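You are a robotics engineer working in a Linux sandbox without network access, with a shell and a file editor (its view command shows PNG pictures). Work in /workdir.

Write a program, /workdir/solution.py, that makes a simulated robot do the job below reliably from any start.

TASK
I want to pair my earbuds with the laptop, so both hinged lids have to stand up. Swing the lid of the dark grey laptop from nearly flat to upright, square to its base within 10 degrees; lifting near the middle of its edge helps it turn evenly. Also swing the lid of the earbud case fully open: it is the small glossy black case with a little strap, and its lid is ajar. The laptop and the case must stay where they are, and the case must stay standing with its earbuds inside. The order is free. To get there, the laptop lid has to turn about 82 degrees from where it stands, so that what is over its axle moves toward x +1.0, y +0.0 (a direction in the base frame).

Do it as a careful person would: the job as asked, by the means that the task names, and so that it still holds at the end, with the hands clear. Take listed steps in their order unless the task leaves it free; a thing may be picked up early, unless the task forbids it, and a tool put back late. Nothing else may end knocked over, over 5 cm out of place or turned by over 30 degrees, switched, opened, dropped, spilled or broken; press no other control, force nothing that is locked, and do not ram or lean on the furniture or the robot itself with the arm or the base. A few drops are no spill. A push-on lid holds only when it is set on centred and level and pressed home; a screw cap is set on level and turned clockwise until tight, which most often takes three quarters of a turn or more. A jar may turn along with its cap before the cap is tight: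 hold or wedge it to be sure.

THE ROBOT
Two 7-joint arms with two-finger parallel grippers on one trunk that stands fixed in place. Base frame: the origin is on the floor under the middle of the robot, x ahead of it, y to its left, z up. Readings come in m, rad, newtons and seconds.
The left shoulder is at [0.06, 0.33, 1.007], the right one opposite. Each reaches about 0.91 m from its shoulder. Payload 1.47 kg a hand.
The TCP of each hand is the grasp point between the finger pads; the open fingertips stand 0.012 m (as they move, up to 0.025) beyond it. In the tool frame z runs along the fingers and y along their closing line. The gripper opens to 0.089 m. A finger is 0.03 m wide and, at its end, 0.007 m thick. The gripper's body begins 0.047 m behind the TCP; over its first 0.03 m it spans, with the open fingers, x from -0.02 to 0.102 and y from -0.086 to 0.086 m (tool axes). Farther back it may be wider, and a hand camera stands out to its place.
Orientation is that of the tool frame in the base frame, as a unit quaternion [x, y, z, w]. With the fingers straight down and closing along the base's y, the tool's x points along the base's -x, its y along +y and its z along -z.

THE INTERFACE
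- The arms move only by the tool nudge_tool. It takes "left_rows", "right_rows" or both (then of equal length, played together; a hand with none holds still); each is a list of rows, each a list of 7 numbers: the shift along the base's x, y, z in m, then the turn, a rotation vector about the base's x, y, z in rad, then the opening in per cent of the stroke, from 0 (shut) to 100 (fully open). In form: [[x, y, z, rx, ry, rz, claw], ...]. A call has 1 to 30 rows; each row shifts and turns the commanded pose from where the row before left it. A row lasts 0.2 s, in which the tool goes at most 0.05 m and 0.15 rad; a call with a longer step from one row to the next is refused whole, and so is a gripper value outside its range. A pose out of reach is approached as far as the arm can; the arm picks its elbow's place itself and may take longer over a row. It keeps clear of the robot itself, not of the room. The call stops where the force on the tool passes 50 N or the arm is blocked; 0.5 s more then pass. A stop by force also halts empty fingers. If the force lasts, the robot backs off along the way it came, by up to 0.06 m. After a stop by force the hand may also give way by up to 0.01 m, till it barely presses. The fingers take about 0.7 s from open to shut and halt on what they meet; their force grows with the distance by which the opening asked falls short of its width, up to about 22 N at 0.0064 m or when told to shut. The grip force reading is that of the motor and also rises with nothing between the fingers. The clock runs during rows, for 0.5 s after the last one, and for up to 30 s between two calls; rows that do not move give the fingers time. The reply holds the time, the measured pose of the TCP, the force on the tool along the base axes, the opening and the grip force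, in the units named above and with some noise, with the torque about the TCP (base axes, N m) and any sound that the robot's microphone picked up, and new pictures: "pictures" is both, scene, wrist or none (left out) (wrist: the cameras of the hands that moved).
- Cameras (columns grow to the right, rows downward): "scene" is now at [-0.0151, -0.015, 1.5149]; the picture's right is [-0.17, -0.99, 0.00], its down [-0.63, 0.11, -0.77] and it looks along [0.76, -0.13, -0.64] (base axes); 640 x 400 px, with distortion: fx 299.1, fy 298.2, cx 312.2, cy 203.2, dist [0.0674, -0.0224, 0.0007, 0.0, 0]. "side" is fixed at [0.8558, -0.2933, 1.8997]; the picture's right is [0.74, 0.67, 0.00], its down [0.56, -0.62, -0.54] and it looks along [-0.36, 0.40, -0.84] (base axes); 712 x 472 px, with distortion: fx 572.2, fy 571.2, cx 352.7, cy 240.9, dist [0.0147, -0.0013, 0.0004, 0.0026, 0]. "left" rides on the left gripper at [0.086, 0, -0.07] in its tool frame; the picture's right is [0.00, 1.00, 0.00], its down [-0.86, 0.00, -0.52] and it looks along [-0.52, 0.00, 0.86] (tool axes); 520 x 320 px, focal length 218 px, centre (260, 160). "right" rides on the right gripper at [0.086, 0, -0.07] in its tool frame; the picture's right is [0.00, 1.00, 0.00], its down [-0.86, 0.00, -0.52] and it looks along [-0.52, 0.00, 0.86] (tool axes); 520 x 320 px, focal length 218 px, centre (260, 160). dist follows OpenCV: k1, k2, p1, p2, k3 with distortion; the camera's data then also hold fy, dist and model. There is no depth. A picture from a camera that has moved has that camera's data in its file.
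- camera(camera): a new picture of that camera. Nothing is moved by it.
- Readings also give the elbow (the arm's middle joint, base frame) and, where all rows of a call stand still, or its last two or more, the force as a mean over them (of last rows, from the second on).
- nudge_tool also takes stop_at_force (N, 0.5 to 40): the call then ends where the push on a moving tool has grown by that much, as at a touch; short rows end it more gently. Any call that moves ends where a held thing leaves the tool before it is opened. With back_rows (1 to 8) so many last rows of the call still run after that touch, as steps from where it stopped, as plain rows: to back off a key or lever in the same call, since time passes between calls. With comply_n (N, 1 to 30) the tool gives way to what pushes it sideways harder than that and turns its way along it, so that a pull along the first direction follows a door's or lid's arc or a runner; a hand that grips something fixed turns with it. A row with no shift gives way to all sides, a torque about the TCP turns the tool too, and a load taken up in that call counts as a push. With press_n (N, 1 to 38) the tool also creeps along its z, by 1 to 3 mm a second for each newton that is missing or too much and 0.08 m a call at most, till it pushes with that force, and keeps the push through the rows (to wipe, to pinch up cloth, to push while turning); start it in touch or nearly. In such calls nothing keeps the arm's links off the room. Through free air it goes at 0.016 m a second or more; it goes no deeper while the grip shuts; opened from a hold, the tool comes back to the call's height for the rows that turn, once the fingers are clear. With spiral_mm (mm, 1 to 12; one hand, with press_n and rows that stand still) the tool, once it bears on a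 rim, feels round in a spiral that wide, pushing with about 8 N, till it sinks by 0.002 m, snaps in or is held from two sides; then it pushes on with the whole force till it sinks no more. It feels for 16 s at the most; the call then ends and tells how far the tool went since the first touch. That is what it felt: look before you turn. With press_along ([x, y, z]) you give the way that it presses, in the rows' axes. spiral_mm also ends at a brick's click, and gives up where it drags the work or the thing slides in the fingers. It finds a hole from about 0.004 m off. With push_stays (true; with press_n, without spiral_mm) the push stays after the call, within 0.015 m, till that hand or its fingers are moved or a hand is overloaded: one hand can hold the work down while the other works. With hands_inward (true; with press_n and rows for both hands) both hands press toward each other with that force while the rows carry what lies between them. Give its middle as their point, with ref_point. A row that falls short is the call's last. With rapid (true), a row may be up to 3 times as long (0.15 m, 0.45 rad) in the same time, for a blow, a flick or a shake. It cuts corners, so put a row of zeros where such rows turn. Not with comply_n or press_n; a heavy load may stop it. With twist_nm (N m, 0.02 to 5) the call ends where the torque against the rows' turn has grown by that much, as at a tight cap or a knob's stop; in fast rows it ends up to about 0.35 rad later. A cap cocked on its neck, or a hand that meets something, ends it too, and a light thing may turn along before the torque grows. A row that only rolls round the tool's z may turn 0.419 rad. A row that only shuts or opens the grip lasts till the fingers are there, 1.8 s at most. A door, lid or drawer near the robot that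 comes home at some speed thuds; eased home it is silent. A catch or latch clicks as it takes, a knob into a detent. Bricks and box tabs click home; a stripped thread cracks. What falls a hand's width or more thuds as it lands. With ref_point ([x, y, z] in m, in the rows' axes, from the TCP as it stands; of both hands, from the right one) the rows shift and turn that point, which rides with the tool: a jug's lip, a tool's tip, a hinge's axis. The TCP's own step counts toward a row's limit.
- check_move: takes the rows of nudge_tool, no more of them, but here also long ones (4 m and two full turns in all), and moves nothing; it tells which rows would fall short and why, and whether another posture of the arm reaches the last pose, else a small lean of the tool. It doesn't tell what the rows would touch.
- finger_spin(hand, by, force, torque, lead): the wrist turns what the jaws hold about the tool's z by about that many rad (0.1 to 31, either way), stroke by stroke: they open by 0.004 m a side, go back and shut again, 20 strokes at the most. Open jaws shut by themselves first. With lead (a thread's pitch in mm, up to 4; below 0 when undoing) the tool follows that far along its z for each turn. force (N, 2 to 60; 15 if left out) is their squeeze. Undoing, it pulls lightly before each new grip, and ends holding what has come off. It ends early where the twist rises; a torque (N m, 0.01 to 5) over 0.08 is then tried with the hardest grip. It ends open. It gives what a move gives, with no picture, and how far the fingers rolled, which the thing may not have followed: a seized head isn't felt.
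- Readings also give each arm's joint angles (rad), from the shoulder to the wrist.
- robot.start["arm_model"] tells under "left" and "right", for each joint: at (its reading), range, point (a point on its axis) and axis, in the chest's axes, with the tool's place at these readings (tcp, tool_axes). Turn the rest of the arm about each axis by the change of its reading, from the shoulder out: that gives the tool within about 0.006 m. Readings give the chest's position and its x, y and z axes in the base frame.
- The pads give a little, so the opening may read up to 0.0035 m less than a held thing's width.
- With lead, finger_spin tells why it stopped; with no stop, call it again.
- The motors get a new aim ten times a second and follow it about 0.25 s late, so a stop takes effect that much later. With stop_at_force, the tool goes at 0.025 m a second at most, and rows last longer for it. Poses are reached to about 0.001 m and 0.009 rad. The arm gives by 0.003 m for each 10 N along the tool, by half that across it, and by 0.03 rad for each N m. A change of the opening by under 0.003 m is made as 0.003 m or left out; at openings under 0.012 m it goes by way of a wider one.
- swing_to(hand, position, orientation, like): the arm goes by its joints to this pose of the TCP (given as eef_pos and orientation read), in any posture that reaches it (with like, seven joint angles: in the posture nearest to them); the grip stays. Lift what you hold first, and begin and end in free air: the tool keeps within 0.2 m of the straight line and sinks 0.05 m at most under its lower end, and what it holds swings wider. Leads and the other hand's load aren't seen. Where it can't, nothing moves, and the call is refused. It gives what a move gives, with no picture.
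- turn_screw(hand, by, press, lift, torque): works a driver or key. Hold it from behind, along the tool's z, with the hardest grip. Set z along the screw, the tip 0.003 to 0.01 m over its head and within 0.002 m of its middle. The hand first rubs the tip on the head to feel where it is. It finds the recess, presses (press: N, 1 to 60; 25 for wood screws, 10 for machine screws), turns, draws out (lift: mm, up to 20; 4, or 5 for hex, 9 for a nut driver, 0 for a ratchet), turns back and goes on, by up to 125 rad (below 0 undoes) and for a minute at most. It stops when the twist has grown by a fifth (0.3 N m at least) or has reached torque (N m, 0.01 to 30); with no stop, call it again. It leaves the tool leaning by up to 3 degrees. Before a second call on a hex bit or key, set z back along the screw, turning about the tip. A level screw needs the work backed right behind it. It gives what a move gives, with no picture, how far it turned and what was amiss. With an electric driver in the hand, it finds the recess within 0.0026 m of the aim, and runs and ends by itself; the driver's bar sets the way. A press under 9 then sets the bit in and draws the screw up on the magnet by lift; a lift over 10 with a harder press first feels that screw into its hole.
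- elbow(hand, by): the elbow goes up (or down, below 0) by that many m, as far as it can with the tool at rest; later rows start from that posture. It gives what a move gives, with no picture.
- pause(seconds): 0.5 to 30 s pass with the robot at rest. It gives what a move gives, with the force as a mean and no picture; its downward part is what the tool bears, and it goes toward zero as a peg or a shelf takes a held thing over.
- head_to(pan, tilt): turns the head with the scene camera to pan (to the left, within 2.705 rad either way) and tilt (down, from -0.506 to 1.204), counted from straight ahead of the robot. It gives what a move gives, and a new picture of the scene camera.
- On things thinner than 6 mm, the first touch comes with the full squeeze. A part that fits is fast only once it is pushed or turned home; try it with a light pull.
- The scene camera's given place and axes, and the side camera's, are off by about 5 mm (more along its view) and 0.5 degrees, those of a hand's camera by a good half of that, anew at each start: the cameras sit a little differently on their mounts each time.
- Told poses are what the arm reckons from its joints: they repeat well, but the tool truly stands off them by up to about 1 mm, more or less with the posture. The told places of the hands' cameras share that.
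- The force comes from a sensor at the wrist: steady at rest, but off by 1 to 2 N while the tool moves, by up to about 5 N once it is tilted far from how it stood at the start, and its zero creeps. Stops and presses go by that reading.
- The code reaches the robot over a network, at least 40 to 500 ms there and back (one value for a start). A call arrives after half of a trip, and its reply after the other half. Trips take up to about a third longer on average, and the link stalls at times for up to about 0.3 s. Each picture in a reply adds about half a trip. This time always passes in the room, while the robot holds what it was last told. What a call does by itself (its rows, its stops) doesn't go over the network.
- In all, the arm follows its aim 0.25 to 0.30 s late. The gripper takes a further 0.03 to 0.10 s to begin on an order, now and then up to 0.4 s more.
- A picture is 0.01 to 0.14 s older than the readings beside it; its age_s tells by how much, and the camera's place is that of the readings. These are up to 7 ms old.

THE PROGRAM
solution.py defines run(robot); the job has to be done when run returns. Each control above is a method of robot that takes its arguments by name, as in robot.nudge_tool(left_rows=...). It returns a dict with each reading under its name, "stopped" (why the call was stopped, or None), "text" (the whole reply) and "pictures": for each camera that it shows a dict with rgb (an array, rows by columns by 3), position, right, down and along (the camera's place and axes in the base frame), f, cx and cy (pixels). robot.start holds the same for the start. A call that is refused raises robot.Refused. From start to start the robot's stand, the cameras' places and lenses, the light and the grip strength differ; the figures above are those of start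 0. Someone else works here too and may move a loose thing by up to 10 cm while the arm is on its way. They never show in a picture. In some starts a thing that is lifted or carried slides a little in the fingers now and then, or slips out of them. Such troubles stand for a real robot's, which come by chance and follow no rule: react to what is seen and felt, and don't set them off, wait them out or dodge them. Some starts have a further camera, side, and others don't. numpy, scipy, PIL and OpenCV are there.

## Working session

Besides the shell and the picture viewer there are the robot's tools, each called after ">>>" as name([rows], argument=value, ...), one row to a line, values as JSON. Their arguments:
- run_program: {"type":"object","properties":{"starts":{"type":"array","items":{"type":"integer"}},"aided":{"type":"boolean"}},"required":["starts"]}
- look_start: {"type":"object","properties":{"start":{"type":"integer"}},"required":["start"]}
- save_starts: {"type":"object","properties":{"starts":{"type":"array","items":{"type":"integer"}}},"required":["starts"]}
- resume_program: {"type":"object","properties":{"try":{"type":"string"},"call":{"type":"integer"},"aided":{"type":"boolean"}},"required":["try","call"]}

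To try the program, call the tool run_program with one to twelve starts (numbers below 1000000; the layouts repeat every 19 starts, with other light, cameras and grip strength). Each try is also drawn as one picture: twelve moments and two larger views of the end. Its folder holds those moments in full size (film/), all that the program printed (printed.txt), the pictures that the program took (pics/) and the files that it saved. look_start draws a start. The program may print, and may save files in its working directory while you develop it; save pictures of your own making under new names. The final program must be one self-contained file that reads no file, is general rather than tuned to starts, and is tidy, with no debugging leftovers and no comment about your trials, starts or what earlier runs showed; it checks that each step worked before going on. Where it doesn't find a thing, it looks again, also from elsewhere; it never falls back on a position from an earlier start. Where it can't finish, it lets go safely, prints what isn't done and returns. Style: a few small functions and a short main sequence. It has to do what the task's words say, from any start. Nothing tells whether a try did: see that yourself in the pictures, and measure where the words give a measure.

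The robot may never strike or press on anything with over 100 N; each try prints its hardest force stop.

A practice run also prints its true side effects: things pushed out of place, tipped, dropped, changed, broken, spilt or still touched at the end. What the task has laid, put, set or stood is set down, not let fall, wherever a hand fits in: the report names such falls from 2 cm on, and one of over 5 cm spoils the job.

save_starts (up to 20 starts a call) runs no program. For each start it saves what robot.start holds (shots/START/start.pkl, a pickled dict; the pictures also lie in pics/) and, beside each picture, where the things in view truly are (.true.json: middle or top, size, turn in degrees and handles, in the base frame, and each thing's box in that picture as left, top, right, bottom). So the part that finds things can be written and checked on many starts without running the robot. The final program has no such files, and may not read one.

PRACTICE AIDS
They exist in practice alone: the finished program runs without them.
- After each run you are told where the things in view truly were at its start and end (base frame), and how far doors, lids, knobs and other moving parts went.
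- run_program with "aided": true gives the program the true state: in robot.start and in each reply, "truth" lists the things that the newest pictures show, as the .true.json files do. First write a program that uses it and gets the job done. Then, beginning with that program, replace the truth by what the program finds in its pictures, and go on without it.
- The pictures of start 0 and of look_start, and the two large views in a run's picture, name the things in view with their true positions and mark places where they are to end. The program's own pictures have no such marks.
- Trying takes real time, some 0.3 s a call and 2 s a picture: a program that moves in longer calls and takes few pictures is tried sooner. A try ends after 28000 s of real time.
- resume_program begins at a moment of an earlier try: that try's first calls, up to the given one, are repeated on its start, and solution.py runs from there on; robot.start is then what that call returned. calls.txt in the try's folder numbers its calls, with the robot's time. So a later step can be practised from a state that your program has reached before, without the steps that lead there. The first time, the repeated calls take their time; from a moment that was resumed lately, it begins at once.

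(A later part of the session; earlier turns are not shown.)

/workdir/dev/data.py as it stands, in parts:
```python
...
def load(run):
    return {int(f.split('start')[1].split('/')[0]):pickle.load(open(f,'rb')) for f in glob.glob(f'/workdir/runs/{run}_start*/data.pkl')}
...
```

View /tmp/a.png

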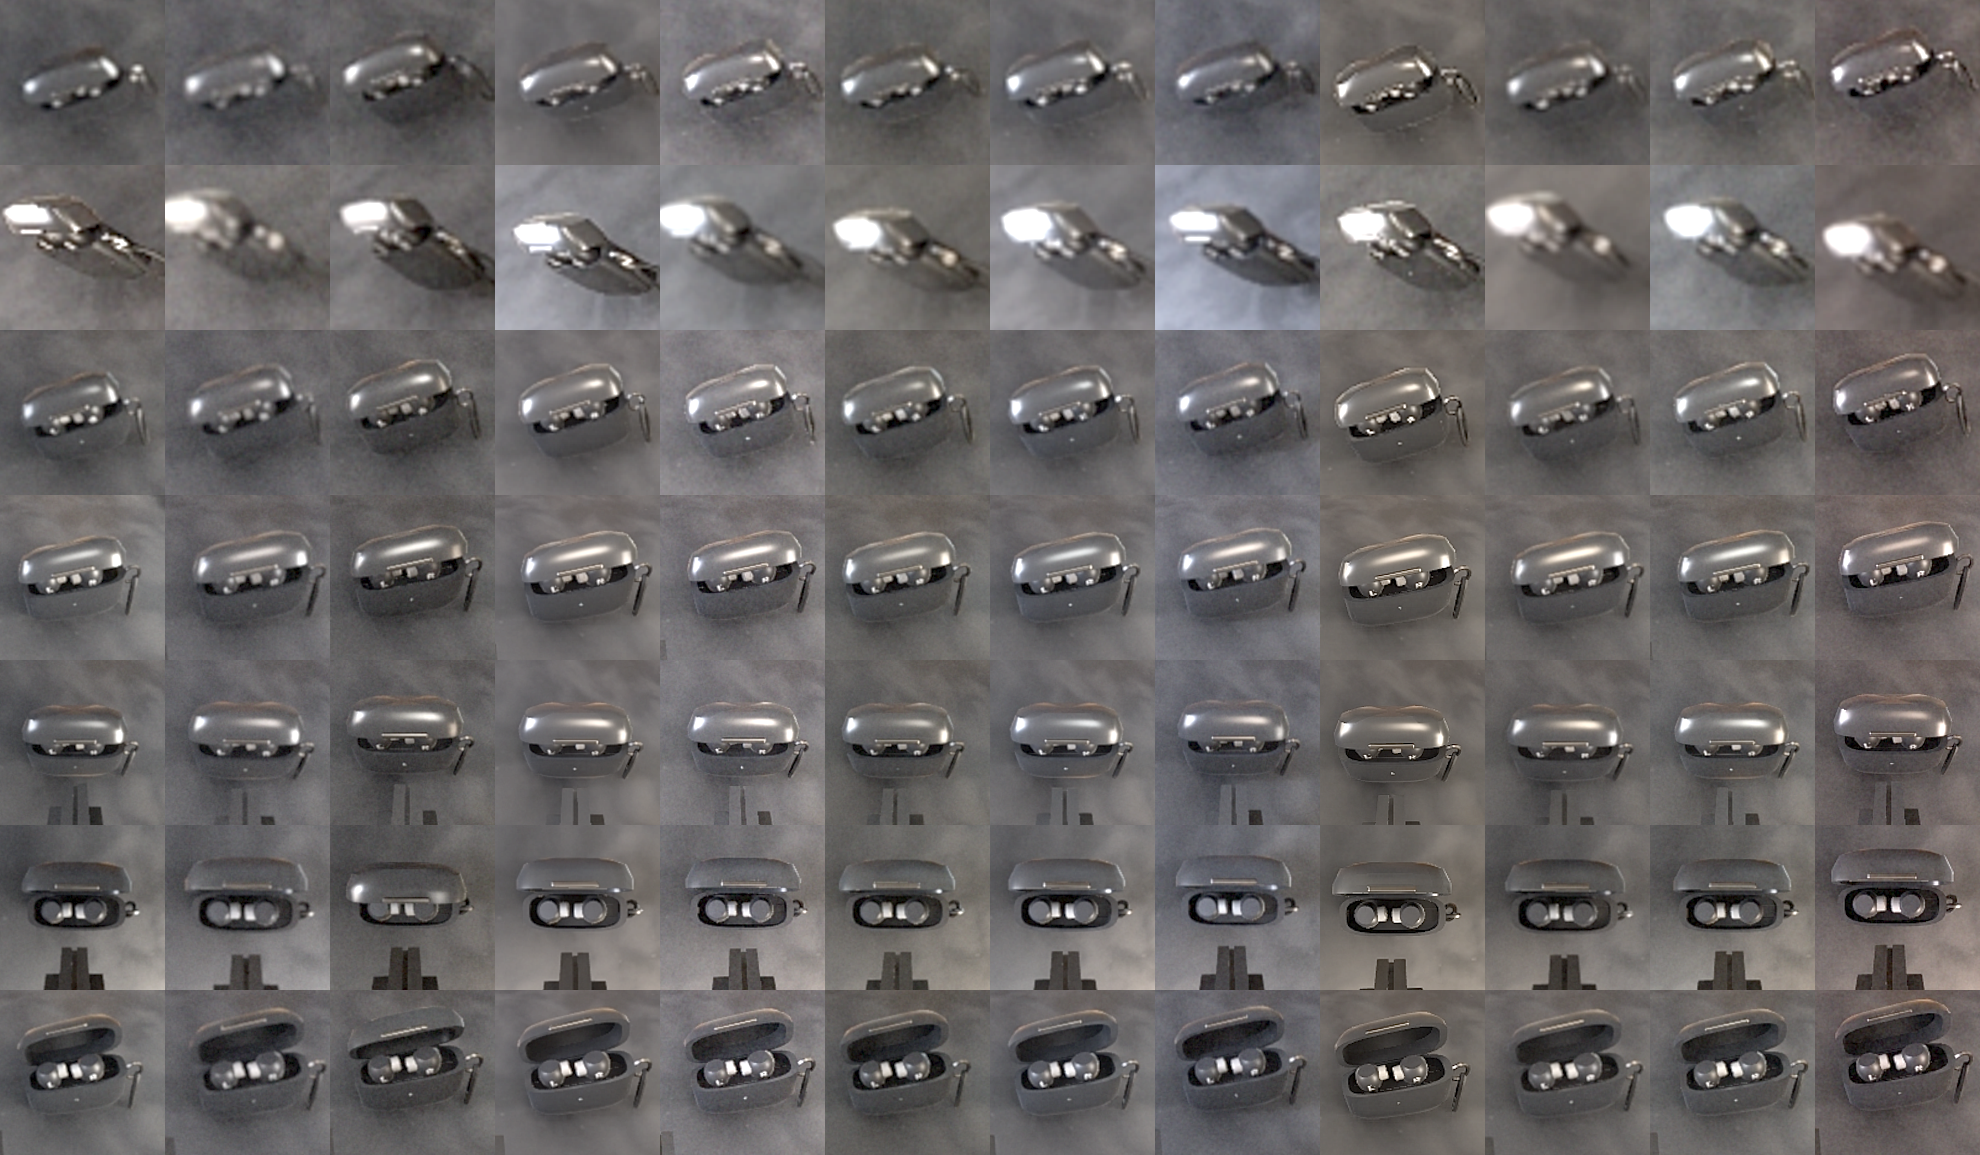

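```bash
cd /workdir; ls; ls dev runs; cat dev/lib.py; cat dev/e6.py; cat dev/data.py; cat dev/vis.py
```

```text
dev
pics
runs
shots
solution.py
start0
dev:
data.py
e1.py
e2.py
e3.py
e4.py
e5.py
e6.py
e7.py
kin.py
lib.py
vis.py

runs:
002_start1
003_start1
004_start1
005_start1
006_start1
007_start0
008_start0
008_start1
009_start0
009_start1
010_start0
011_start0
011_start1
011_start2
011_start3
012_start10
012_start11
012_start12
012_start13
012_start14
012_start15
012_start4
012_start5
012_start6
012_start7
012_start8
012_start9
import numpy as np, pickle
from scipy.spatial.transform import Rotation as Rot
np.set_printoptions(precision=4, suppress=True)
def unit(v):
    v=np.asarray(v,float); return v/np.linalg.norm(v)
def frame(z,x):
    z=unit(z); x=np.asarray(x,float); x=unit(x-z*(x@z)); return np.column_stack([x,np.cross(z,x),z])
CAM=np.array([0.086,0,-0.07]); ALONG=unit([-0.5177,0,0.8556])
def view_pose(target,direction,dist,up):
    d=unit(direction); C=frame(d,up)
    T=frame(ALONG,[1,0,0]); R=C@T.T
    return np.asarray(target)-d*dist-R@CAM,R
class Arm:
    def __init__(s,robot,hand):
        s.robot=robot; s.hand=hand; s.last=robot.start; s.claw=100
        s.sync(robot.start)
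    def sync(s,r):
        s.last=r
        s.p=np.array(r[s.hand+'_eef_pos']); s.R=Rot.from_quat(r[s.hand+'_orientation']).as_matrix()
    def swing(s,p,R,like=None):
        kw={} if like is None else dict(like=[float(v) for v in like])
        r=s.robot.swing_to(hand=s.hand,position=[float(v) for v in p],orientation=Rot.from_matrix(R).as_quat().tolist(),**kw)
        s.sync(r); return r
    def rows(s,way,claw=None,step=0.04,turn=0.13):
        if claw is not None: s.claw=claw
        rows=[]; p,R=s.p,s.R
        for q,Q in way:
            d=np.asarray(q)-p; w=Rot.from_matrix(Q@R.T).as_rotvec()
            n=max(1,int(np.ceil(max(np.linalg.norm(d)/step,np.linalg.norm(w)/turn))))
            rows+=[[*(d/n).tolist(),*(w/n).tolist(),s.claw]]*n
            p,R=np.asarray(q),Q
        return rows
    def path(s,way,claw=None,step=0.04,turn=0.13,**kw):
        rows=s.rows(way,claw,step,turn)
        for i in range(0,len(rows),30):
            r=s.robot.nudge_tool(**{s.hand+'_rows':rows[i:i+30]},**kw); s.sync(r)
            if r['stopped']: print('STOP',r['stopped']); break
            if 'out of reach' in r['text']: print([l for l in r['text'].split('\n') if 'reach' in l]); break
        return r
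    def go(s,p,R=None,**kw):
        return s.path([(p,s.R if R is None else R)],**kw)
def thing(r,name):
    t=r['truth']
    if isinstance(t,dict): t=t.get('things',t)
    for x in t:
        if name in x['name']: return x
def pitched(deg,yaw=0):
    a=np.radians(deg)
    return Rot.from_euler('z',yaw,degrees=True).as_matrix()@frame([np.cos(a),0,-np.sin(a)],[np.sin(a),0,np.cos(a)])
def case_frame(t):
    a=unit(t['axis']); f=unit(np.cross(a,[0,0,1])); u=np.cross(f,a)
    return np.array(t['pivot']),np.column_stack([f,a,u])
def show(r,names=('earbud case lid',)):
    for x in r['truth']:
        if x['name'] in names: print('   ',{k:v for k,v in x.items() if k in('name','centre','axis','pivot','now','handles')})
def look_pose(target,yaw,elev,dist,pitch,az=0):
    e=np.radians(elev); Z=Rot.from_euler('z',yaw+az,degrees=True).as_matrix()
    R=pitched(pitch,yaw)
    return np.asarray(target)-Z@[np.cos(e),0,-np.sin(e)]*dist-R@CAM,R
def run(robot):
    L=Arm(robot,'left'); Rt=Arm(robot,'right'); D={}; T={}
    def snap(name,hand):
        r=robot.camera(camera=hand); D[name]=dict(r['pictures'][hand],truth=r['truth'],tcp=(L if hand=='left' else Rt).p,R=(L if hand=='left' else Rt).R)
        for x in r['truth']:
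            if x['name'] in('laptop lid','earbud case lid'):
                if name!='above' and x['name'] in T and np.abs(np.array(x['pivot'])-T[x['name']]['pivot']).max()>0.003: print('MOVED',name,T[x['name']],x)
                T[x['name']]=x
    for A,sg in((L,1),(Rt,-1)):
        R=pitched(40,-12*sg); p=np.array([0.43,0.22*sg,1.33])-R@CAM
        r=A.swing(p,R,like=[0.2,-0.6,0,2.2,0,0.3,0]); A.go(p,R,claw=0); robot.pause(seconds=0.5)
    snap('survey_l','left'); snap('survey_r','right')
    piv=np.array(T['laptop lid']['pivot'])
    Rt.go(*look_pose(piv+[-0.15,0,0.02],25,56,0.33,35)); snap('lap0','right')
    piv=np.array(T['laptop lid']['pivot'])
    def pose(th,r=0.226):
        a=T['laptop lid']['axis']; yaw=np.degrees(np.arctan2(-a[0],a[1]))
        tip=piv+r*Rot.from_euler('z',yaw,degrees=True).apply([-np.cos(np.radians(th)),0,np.sin(np.radians(th))])
        az=np.arctan2(tip[1]+0.33,tip[0]-0.06)-np.radians(yaw); pitch=np.interp(th,[10,90],[30,8])
        slew=np.arctan(np.tan(az)*np.cos(np.radians(pitch)))
        R=pitched(pitch,yaw)@Rot.from_euler('x',slew).as_matrix()@Rot.from_euler('z',-90,degrees=True).as_matrix()
        return tip-R@[-0.015,-0.0445*np.sign(R[2,1]),0.012],R
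    p,R=pose(4.2)
    r=Rt.swing(p+[-0.07,0,0.14],R,like=[0.45,0.1,0,2.1,0,-0.2,-1.57])
    Rt.go(p+[-0.05,0,0.01],R,claw=100)
    snap('lap_pre_r','right')
    piv=np.array(T['laptop lid']['pivot']); p,R=pose(4.2); Rt.go(p+[-0.05,0,0.01],R)
    r=Rt.go(p,R,step=0.005,stop_at_force=3)
    r=Rt.path([pose(th) for th in range(10,91,5)],step=0.012)
    Rt.go(Rt.p+[-0.15,0,0])
    Rt.go(*look_pose(piv+[-0.05,0,0.08],30,38,0.42,12)); snap('open_r','right'); snap('open_l','left')
    R=pitched(40,12); p=np.array([0.43,-0.22,1.33])-R@CAM; Rt.go(p,R,claw=0); snap('open_r2','right')
    o,M=case_frame(T['earbud case lid'])
    L.go(*look_pose(o+M@[-0.02,0,0],-8,50,0.25,32),claw=0); snap('mid','left')
    for i,yaw in enumerate((-28,28)):
        o,M=case_frame(T['earbud case lid']); y0=np.degrees(np.arctan2(M[1,0],M[0,0]))
        L.go(*look_pose(o+M@[-0.02,0,0],y0,44,0.17,22,yaw)); snap(f'close{i}','left')
    o,M=case_frame(T['earbud case lid'])
    def pose(f,u,pitch):
        R=M@pitched(pitch)
        return o+M@[f,0,u]-R@[0.015,0,0.0245],R
    def arc(th,r=0.0185): 
        return pose(-r*np.cos(np.radians(th)),r*np.sin(np.radians(th)),np.clip(th,45,72))
    L.go(*pose(-0.045,0.012,32)); snap('pre','left')
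    o,M=case_frame(T['earbud case lid']); r=L.path([pose(-0.03,0.008,45),arc(22)],step=0.003); print(r['left_joint angles'])
    L.path([arc(th) for th in range(30,96,5)]+[pose(0.007,0.0185,72)],step=0.002,turn=0.05)
    L.go(*pose(-0.004,0.0185,72),step=0.001)
    L.go(*pose(-0.025,0.045,65),step=0.01); snap('above','left')
    L.go(*pose(-0.07,0.05,40),step=0.02)
    for i,yaw in enumerate((-28,28)):
        L.go(*look_pose(o+M@[-0.02,0,0],y0,48,0.17,25,yaw)); snap(f'after{i}','left')
    L.go(L.p+[0,0,0.15])
    print([(T[k]['pivot'],T[k]['now']) for k in T])
    pickle.dump(D,open('data.pkl','wb'))
exec(open('/workdir/dev/lib.py').read()); exec(open('/workdir/dev/vis.py').read())
import glob
def load(run):
    return {int(f.split('start')[1].split('/')[0]):pickle.load(open(f,'rb')) for f in glob.glob(f'/workdir/runs/{run}_start*/data.pkl')}
def truth(D,name):
    for k in D:
        for x in D[k]['truth']:
            if x['name']==name: return x
import json, cv2
from PIL import Image
def loadpic(base):
    c=json.load(open(base+'.json'))
    for k in('position','right','down','along'): c[k]=np.array(c[k])
    c['rgb']=np.array(Image.open(base+'.png').convert('RGB')); return c
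def ray(c,uv):
    return unit(c['along']+c['right']*(uv[0]-c['cx'])/c['f']+c['down']*(uv[1]-c['cy'])/c['f'])
def proj(c,P):
    d=np.asarray(P)-c['position']; z=d@c['along']
    return np.stack([c['cx']+c['f']*(d@c['right'])/z,c['cy']+c['f']*(d@c['down'])/z],-1)
def tri(obs):
    A=np.zeros((3,3));b=np.zeros(3)
    for c,uv in obs:
        d=ray(c,uv); M=np.eye(3)-np.outer(d,d); A+=M; b+=M@c['position']
    P=np.linalg.solve(A,b)
    return P,[ (proj(c,P)-uv).round(1).tolist() for c,uv in obs]
```

```bash
cd /workdir; cat > dev/sheet.py <<'E'
exec(open('/workdir/dev/data.py').read())
import sys
def sheet(ims,cols,fn,scale=1):
    h=max(i.shape[0] for i in ims); w=max(i.shape[1] for i in ims)
    rows=(len(ims)+cols-1)//cols
    S=np.zeros((rows*h,cols*w,3),np.uint8)
    for k,i in enumerate(ims):
        S[k//cols*h:k//cols*h+i.shape[0],k%cols*w:k%cols*w+i.shape[1]]=i
    if scale!=1: S=cv2.resize(S,None,fx=scale,fy=scale,interpolation=cv2.INTER_CUBIC)
    Image.fromarray(S).save(fn)
E
python -c "
exec(open('dev/sheet.py').read())
D=load('012')[5]
print(list(D))
sheet([D[k]['rgb'] for k in D],3,'pics/s5.png')
for x in D['survey_l']['truth']: print(x)
print(D['survey_l'].keys())
"; ls shots/0 shots/0/pics; python -c "
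import pickle
for s in range(19):
    d=pickle.load(open(f'/workdir/shots/{s}/start.pkl','rb')); print(s,list(d['pictures']),d['left_eef_pos'],d['right_eef_pos'],d.get('head pan, tilt'))
print(d.keys())
"
```

```text
['survey_l', 'survey_r', 'lap0', 'lap_pre_r', 'open_r', 'open_l', 'open_r2', 'mid', 'close0', 'close1', 'pre', 'above', 'after0', 'after1']
{'name': 'laptop lid', 'centre': [0.682, -0.1, 0.965], 'handles': [[0.559, -0.1, 0.983]], 'moves': 'turns', 'axis': [0.0, 1.0, 0.0], 'pivot': [0.802, -0.1, 0.945], 'now': 8.3, 'shut_open': [0.0, 125.0]}
{'name': 'earbud case lid', 'centre': [0.656, 0.239, 0.99], 'handles': [[0.642, 0.238, 0.987]], 'moves': 'turns', 'axis': [0.01, 0.95, -0.3], 'pivot': [0.662, 0.234, 0.973], 'now': 29.9, 'shut_open': [0.0, 95.0]}
{'name': 'left control key', 'centre': [0.53, -0.353, 0.948], 'handles': [[0.529, -0.353, 0.949]], 'moves': 'slides', 'axis': [0.06, 0.0, -1.0], 'now': -0.0, 'shut_open': [0.0, 0.002]}
{'name': 'left shift key', 'centre': [0.55, -0.361, 0.949], 'handles': [[0.55, -0.361, 0.951]], 'moves': 'slides', 'axis': [0.06, 0.0, -1.0], 'now': -0.0, 'shut_open': [0.0, 0.002]}
{'name': 'right earbud', 'centre': [0.65, 0.221, 0.969], 'size': [0.019, 0.016, 0.03], 'yaw': -88.0, 'tilt': 23, 'foot_top_z': [0.952, 0.987]}
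{'name': 'function key', 'centre': [0.53, -0.377, 0.948], 'handles': [[0.529, -0.377, 0.949]], 'moves': 'slides', 'axis': [0.06, 0.0, -1.0], 'now': -0.0, 'shut_open': [0.0, 0.002]}
{'name': 'caps lock key', 'centre': [0.571, -0.357, 0.95], 'handles': [[0.571, -0.357, 0.952]], 'moves': 'slides', 'axis': [0.06, 0.0, -1.0], 'now': -0.0, 'shut_open': [0.0, 0.002]}
{'name': 'left earbud', 'centre': [0.651, 0.243, 0.963], 'size': [0.019, 0.016, 0.03], 'yaw': -86.0, 'tilt': 23, 'foot_top_z': [0.945, 0.98]}
{'name': 'tab key', 'centre': [0.592, -0.354, 0.952], 'handles': [[0.592, -0.354, 0.953]], 'moves': 'slides', 'axis': [0.06, 0.0, -1.0], 'now': -0.0, 'shut_open': [0.0, 0.002]}
{'name': 'left alt key', 'centre': [0.53, -0.401, 0.948], 'handles': [[0.529, -0.401, 0.949]], 'moves': 'slides', 'axis': [0.06, 0.0, -1.0], 'now': -0.0, 'shut_open': [0.0, 0.002]}
{'name': 'z key', 'centre': [0.55, -0.392, 0.949], 'handles': [[0.55, -0.392, 0.951]], 'moves': 'slides', 'axis': [0.06, 0.0, -1.0], 'now': -0.0, 'shut_open': [0.0, 0.002]}
{'name': 'earbud case', 'centre': [0.65, 0.22, 0.948], 'size': [0.076, 0.024, 0.055], 'yaw': -90.0, 'tilt': 17, 'foot_top_z': [0.911, 0.986]}
{'name': 'a key', 'centre': [0.571, -0.383, 0.95], 'handles': [[0.571, -0.383, 0.952]], 'moves': 'slides', 'axis': [0.06, 0.0, -1.0], 'now': -0.0, 'shut_open': [0.0, 0.002]}
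{'name': 'backtick key', 'centre': [0.613, -0.349, 0.953], 'handles': [[0.613, -0.349, 0.955]], 'moves': 'slides', 'axis': [0.06, 0.0, -1.0], 'now': -0.0, 'shut_open': [0.0, 0.002]}
{'name': 'q key', 'centre': [0.592, -0.377, 0.952], 'handles': [[0.592, -0.377, 0.953]], 'moves': 'slides', 'axis': [0.06, 0.0, -1.0], 'now': -0.0, 'shut_open': [0.0, 0.002]}
{'name': 'x key', 'centre': [0.55, -0.411, 0.949], 'handles': [[0.55, -0.411, 0.951]], 'moves': 'slides', 'axis': [0.06, 0.0, -1.0], 'now': -0.0, 'shut_open': [0.0, 0.002]}
dict_keys(['position', 'right', 'down', 'along', 'f', 'cx', 'cy', 'age_s', 'rgb', 'truth', 'tcp', 'R'])
shots/0:
pics
start.pkl

shots/0/pics:
000_left.json
000_left.png
000_left.true.json
000_right.json
000_right.png
000_right.true.json
000_scene.json
000_scene.png
000_scene.true.json
000_side.json
000_side.png
000_side.true.json
0 ['scene', 'right', 'left', 'side'] [0.2727, 0.1679, 1.3025] [0.3118, -0.0749, 1.325] [-0.171, 0.688]
1 ['scene', 'right', 'left', 'side'] [0.2913, 0.132, 1.303] [0.3078, -0.09, 1.3028] [-0.113, 0.761]
2 ['scene', 'right', 'left', 'side'] [0.273, 0.1667, 1.3019] [0.2973, -0.1193, 1.3025] [-0.183, 0.63]
3 ['scene', 'right', 'left', 'side'] [0.2866, 0.1421, 1.3027] [0.3096, -0.0847, 1.302] [-0.19, 0.473]
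4 ['scene', 'right', 'left', 'side'] [0.2835, 0.1479, 1.3021] [0.3112, -0.0759, 1.3021] [0.065, 0.618]
5 ['scene', 'right', 'left', 'side'] [0.2697, 0.1714, 1.3024] [0.3111, -0.0768, 1.3022] [-0.068, 0.702]
6 ['scene', 'right', 'left', 'side'] [0.2703, 0.1725, 1.3241] [0.3074, -0.0922, 1.3021] [-0.089, 0.55]
7 ['scene', 'right', 'left', 'side'] [0.2787, 0.1578, 1.3024] [0.3043, -0.0995, 1.3274] [0.009, 0.764]
8 ['scene', 'right', 'left', 'side'] [0.292, 0.1328, 1.3022] [0.3113, -0.0715, 1.3028] [-0.25, 0.639]
9 ['scene', 'right', 'left', 'side'] [0.2754, 0.164, 1.3027] [0.3039, -0.1012, 1.3024] [-0.045, 0.501]
10 ['scene', 'right', 'left', 'side'] [0.2831, 0.1499, 1.3023] [0.3109, -0.076, 1.302] [-0.005, 0.604]
11 ['scene', 'right', 'left', 'side'] [0.2887, 0.1381, 1.3026] [0.2969, -0.1208, 1.3025] [0.093, 0.696]
12 ['scene', 'right', 'left', 'side'] [0.2725, 0.1687, 1.3351] [0.3006, -0.1104, 1.3023] [-0.199, 0.578]
13 ['scene', 'right', 'left', 'side'] [0.2952, 0.1255, 1.302] [0.3013, -0.1091, 1.3023] [-0.099, 0.607]
14 ['scene', 'right', 'left', 'side'] [0.2863, 0.1425, 1.3024] [0.3007, -0.1103, 1.3025] [-0.164, 0.681]
15 ['scene', 'right', 'left', 'side'] [0.2743, 0.1659, 1.336] [0.3051, -0.0979, 1.3022] [-0.185, 0.524]
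16 ['scene', 'right', 'left', 'side'] [0.2913, 0.1327, 1.3026] [0.3037, -0.1017, 1.3025] [-0.042, 0.449]
17 ['scene', 'right', 'left', 'side'] [0.2791, 0.1577, 1.3024] [0.3055, -0.0968, 1.3027] [-0.124, 0.581]
18 ['scene', 'right', 'left', 'side'] [0.2834, 0.1497, 1.3023] [0.3069, -0.0926, 1.3024] [0.129, 0.543]
dict_keys(['stopped', 'text', 't', 'left_eef_pos', 'left_orientation', 'left_wrist_force', 'left_ft_torque', 'left_grip_width', 'left_finger_force', 'left_joint angles', 'left_elbow', 'right_eef_pos', 'right_orientation', 'right_wrist_force', 'right_ft_torque', 'right_grip_width', 'right_finger_force', 'right_joint angles', 'right_elbow', 'chest position', 'chest axes', 'head pan, tilt', 'pictures', 'arm_model'])
```

View /workdir/pics/s5.png

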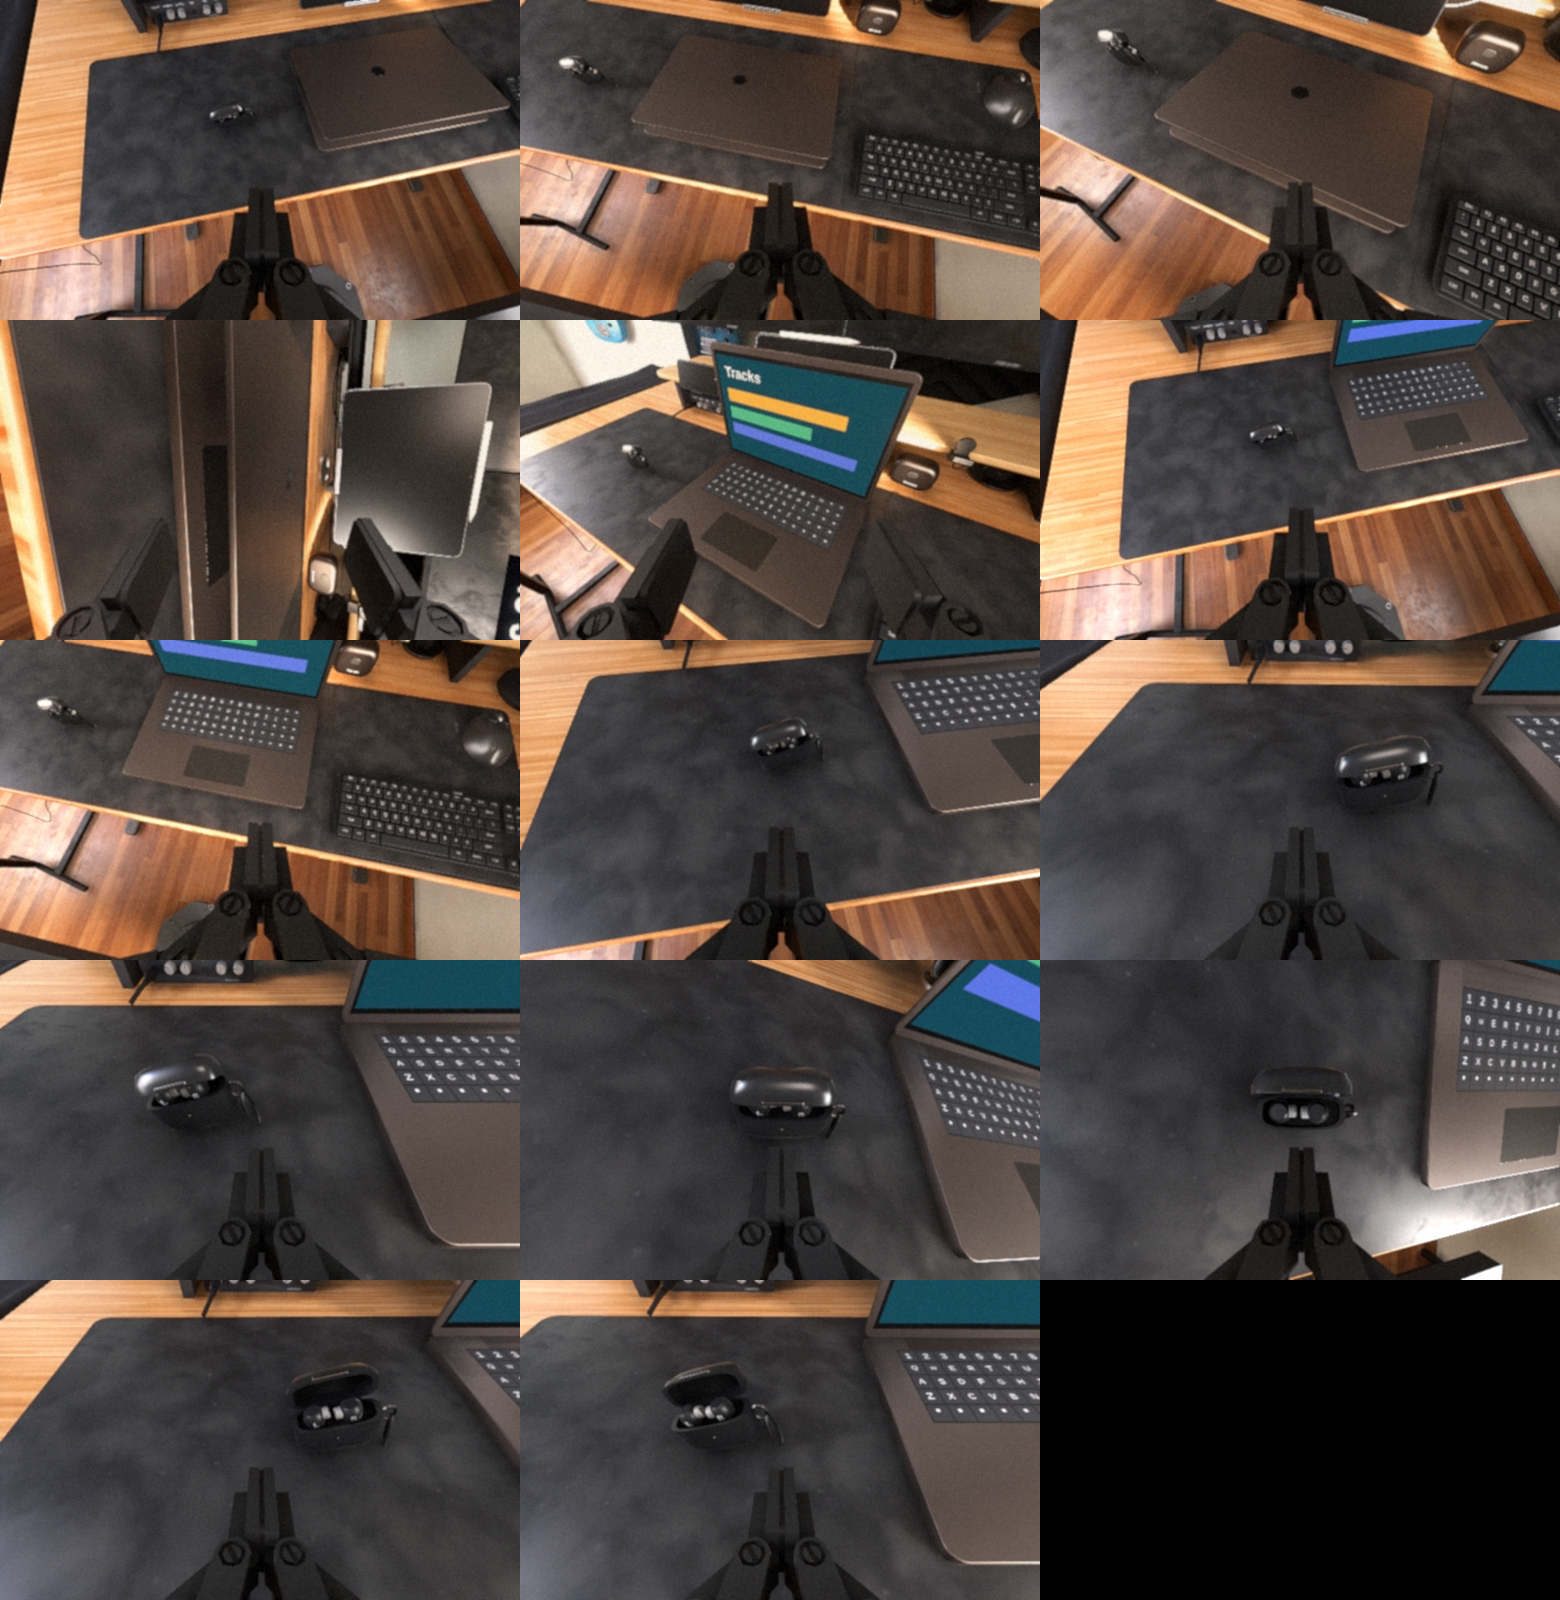

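View /workdir/start0/pics/000_scene.png

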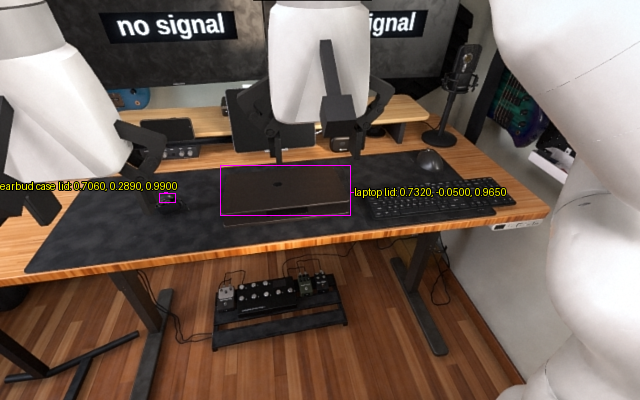

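```bash
cd /workdir; python -c "
exec(open('dev/sheet.py').read())
DD=load('012')
ims=[]
for s in sorted(DD):
    D=DD[s]
    for k in('survey_l','survey_r'):
        ims.append(D[k]['rgb'])
sheet(ims,4,'pics/surv.png')
ims=[]
for s in sorted(DD):
    D=DD[s]
    for k in('survey_l','survey_r'):
        g=np.log(cv2.GaussianBlur(D[k]['rgb'].astype(np.float32),(0,0),1.2)+8)
        c=g[...,0]-g[...,2]
        ims.append(cv2.applyColorMap(np.clip((c+0.3)*255/0.9,0,255).astype(np.uint8),cv2.COLORMAP_TURBO)[...,::-1])
sheet(ims,4,'pics/surv_c.png')
"
```

```text
(no output)
```

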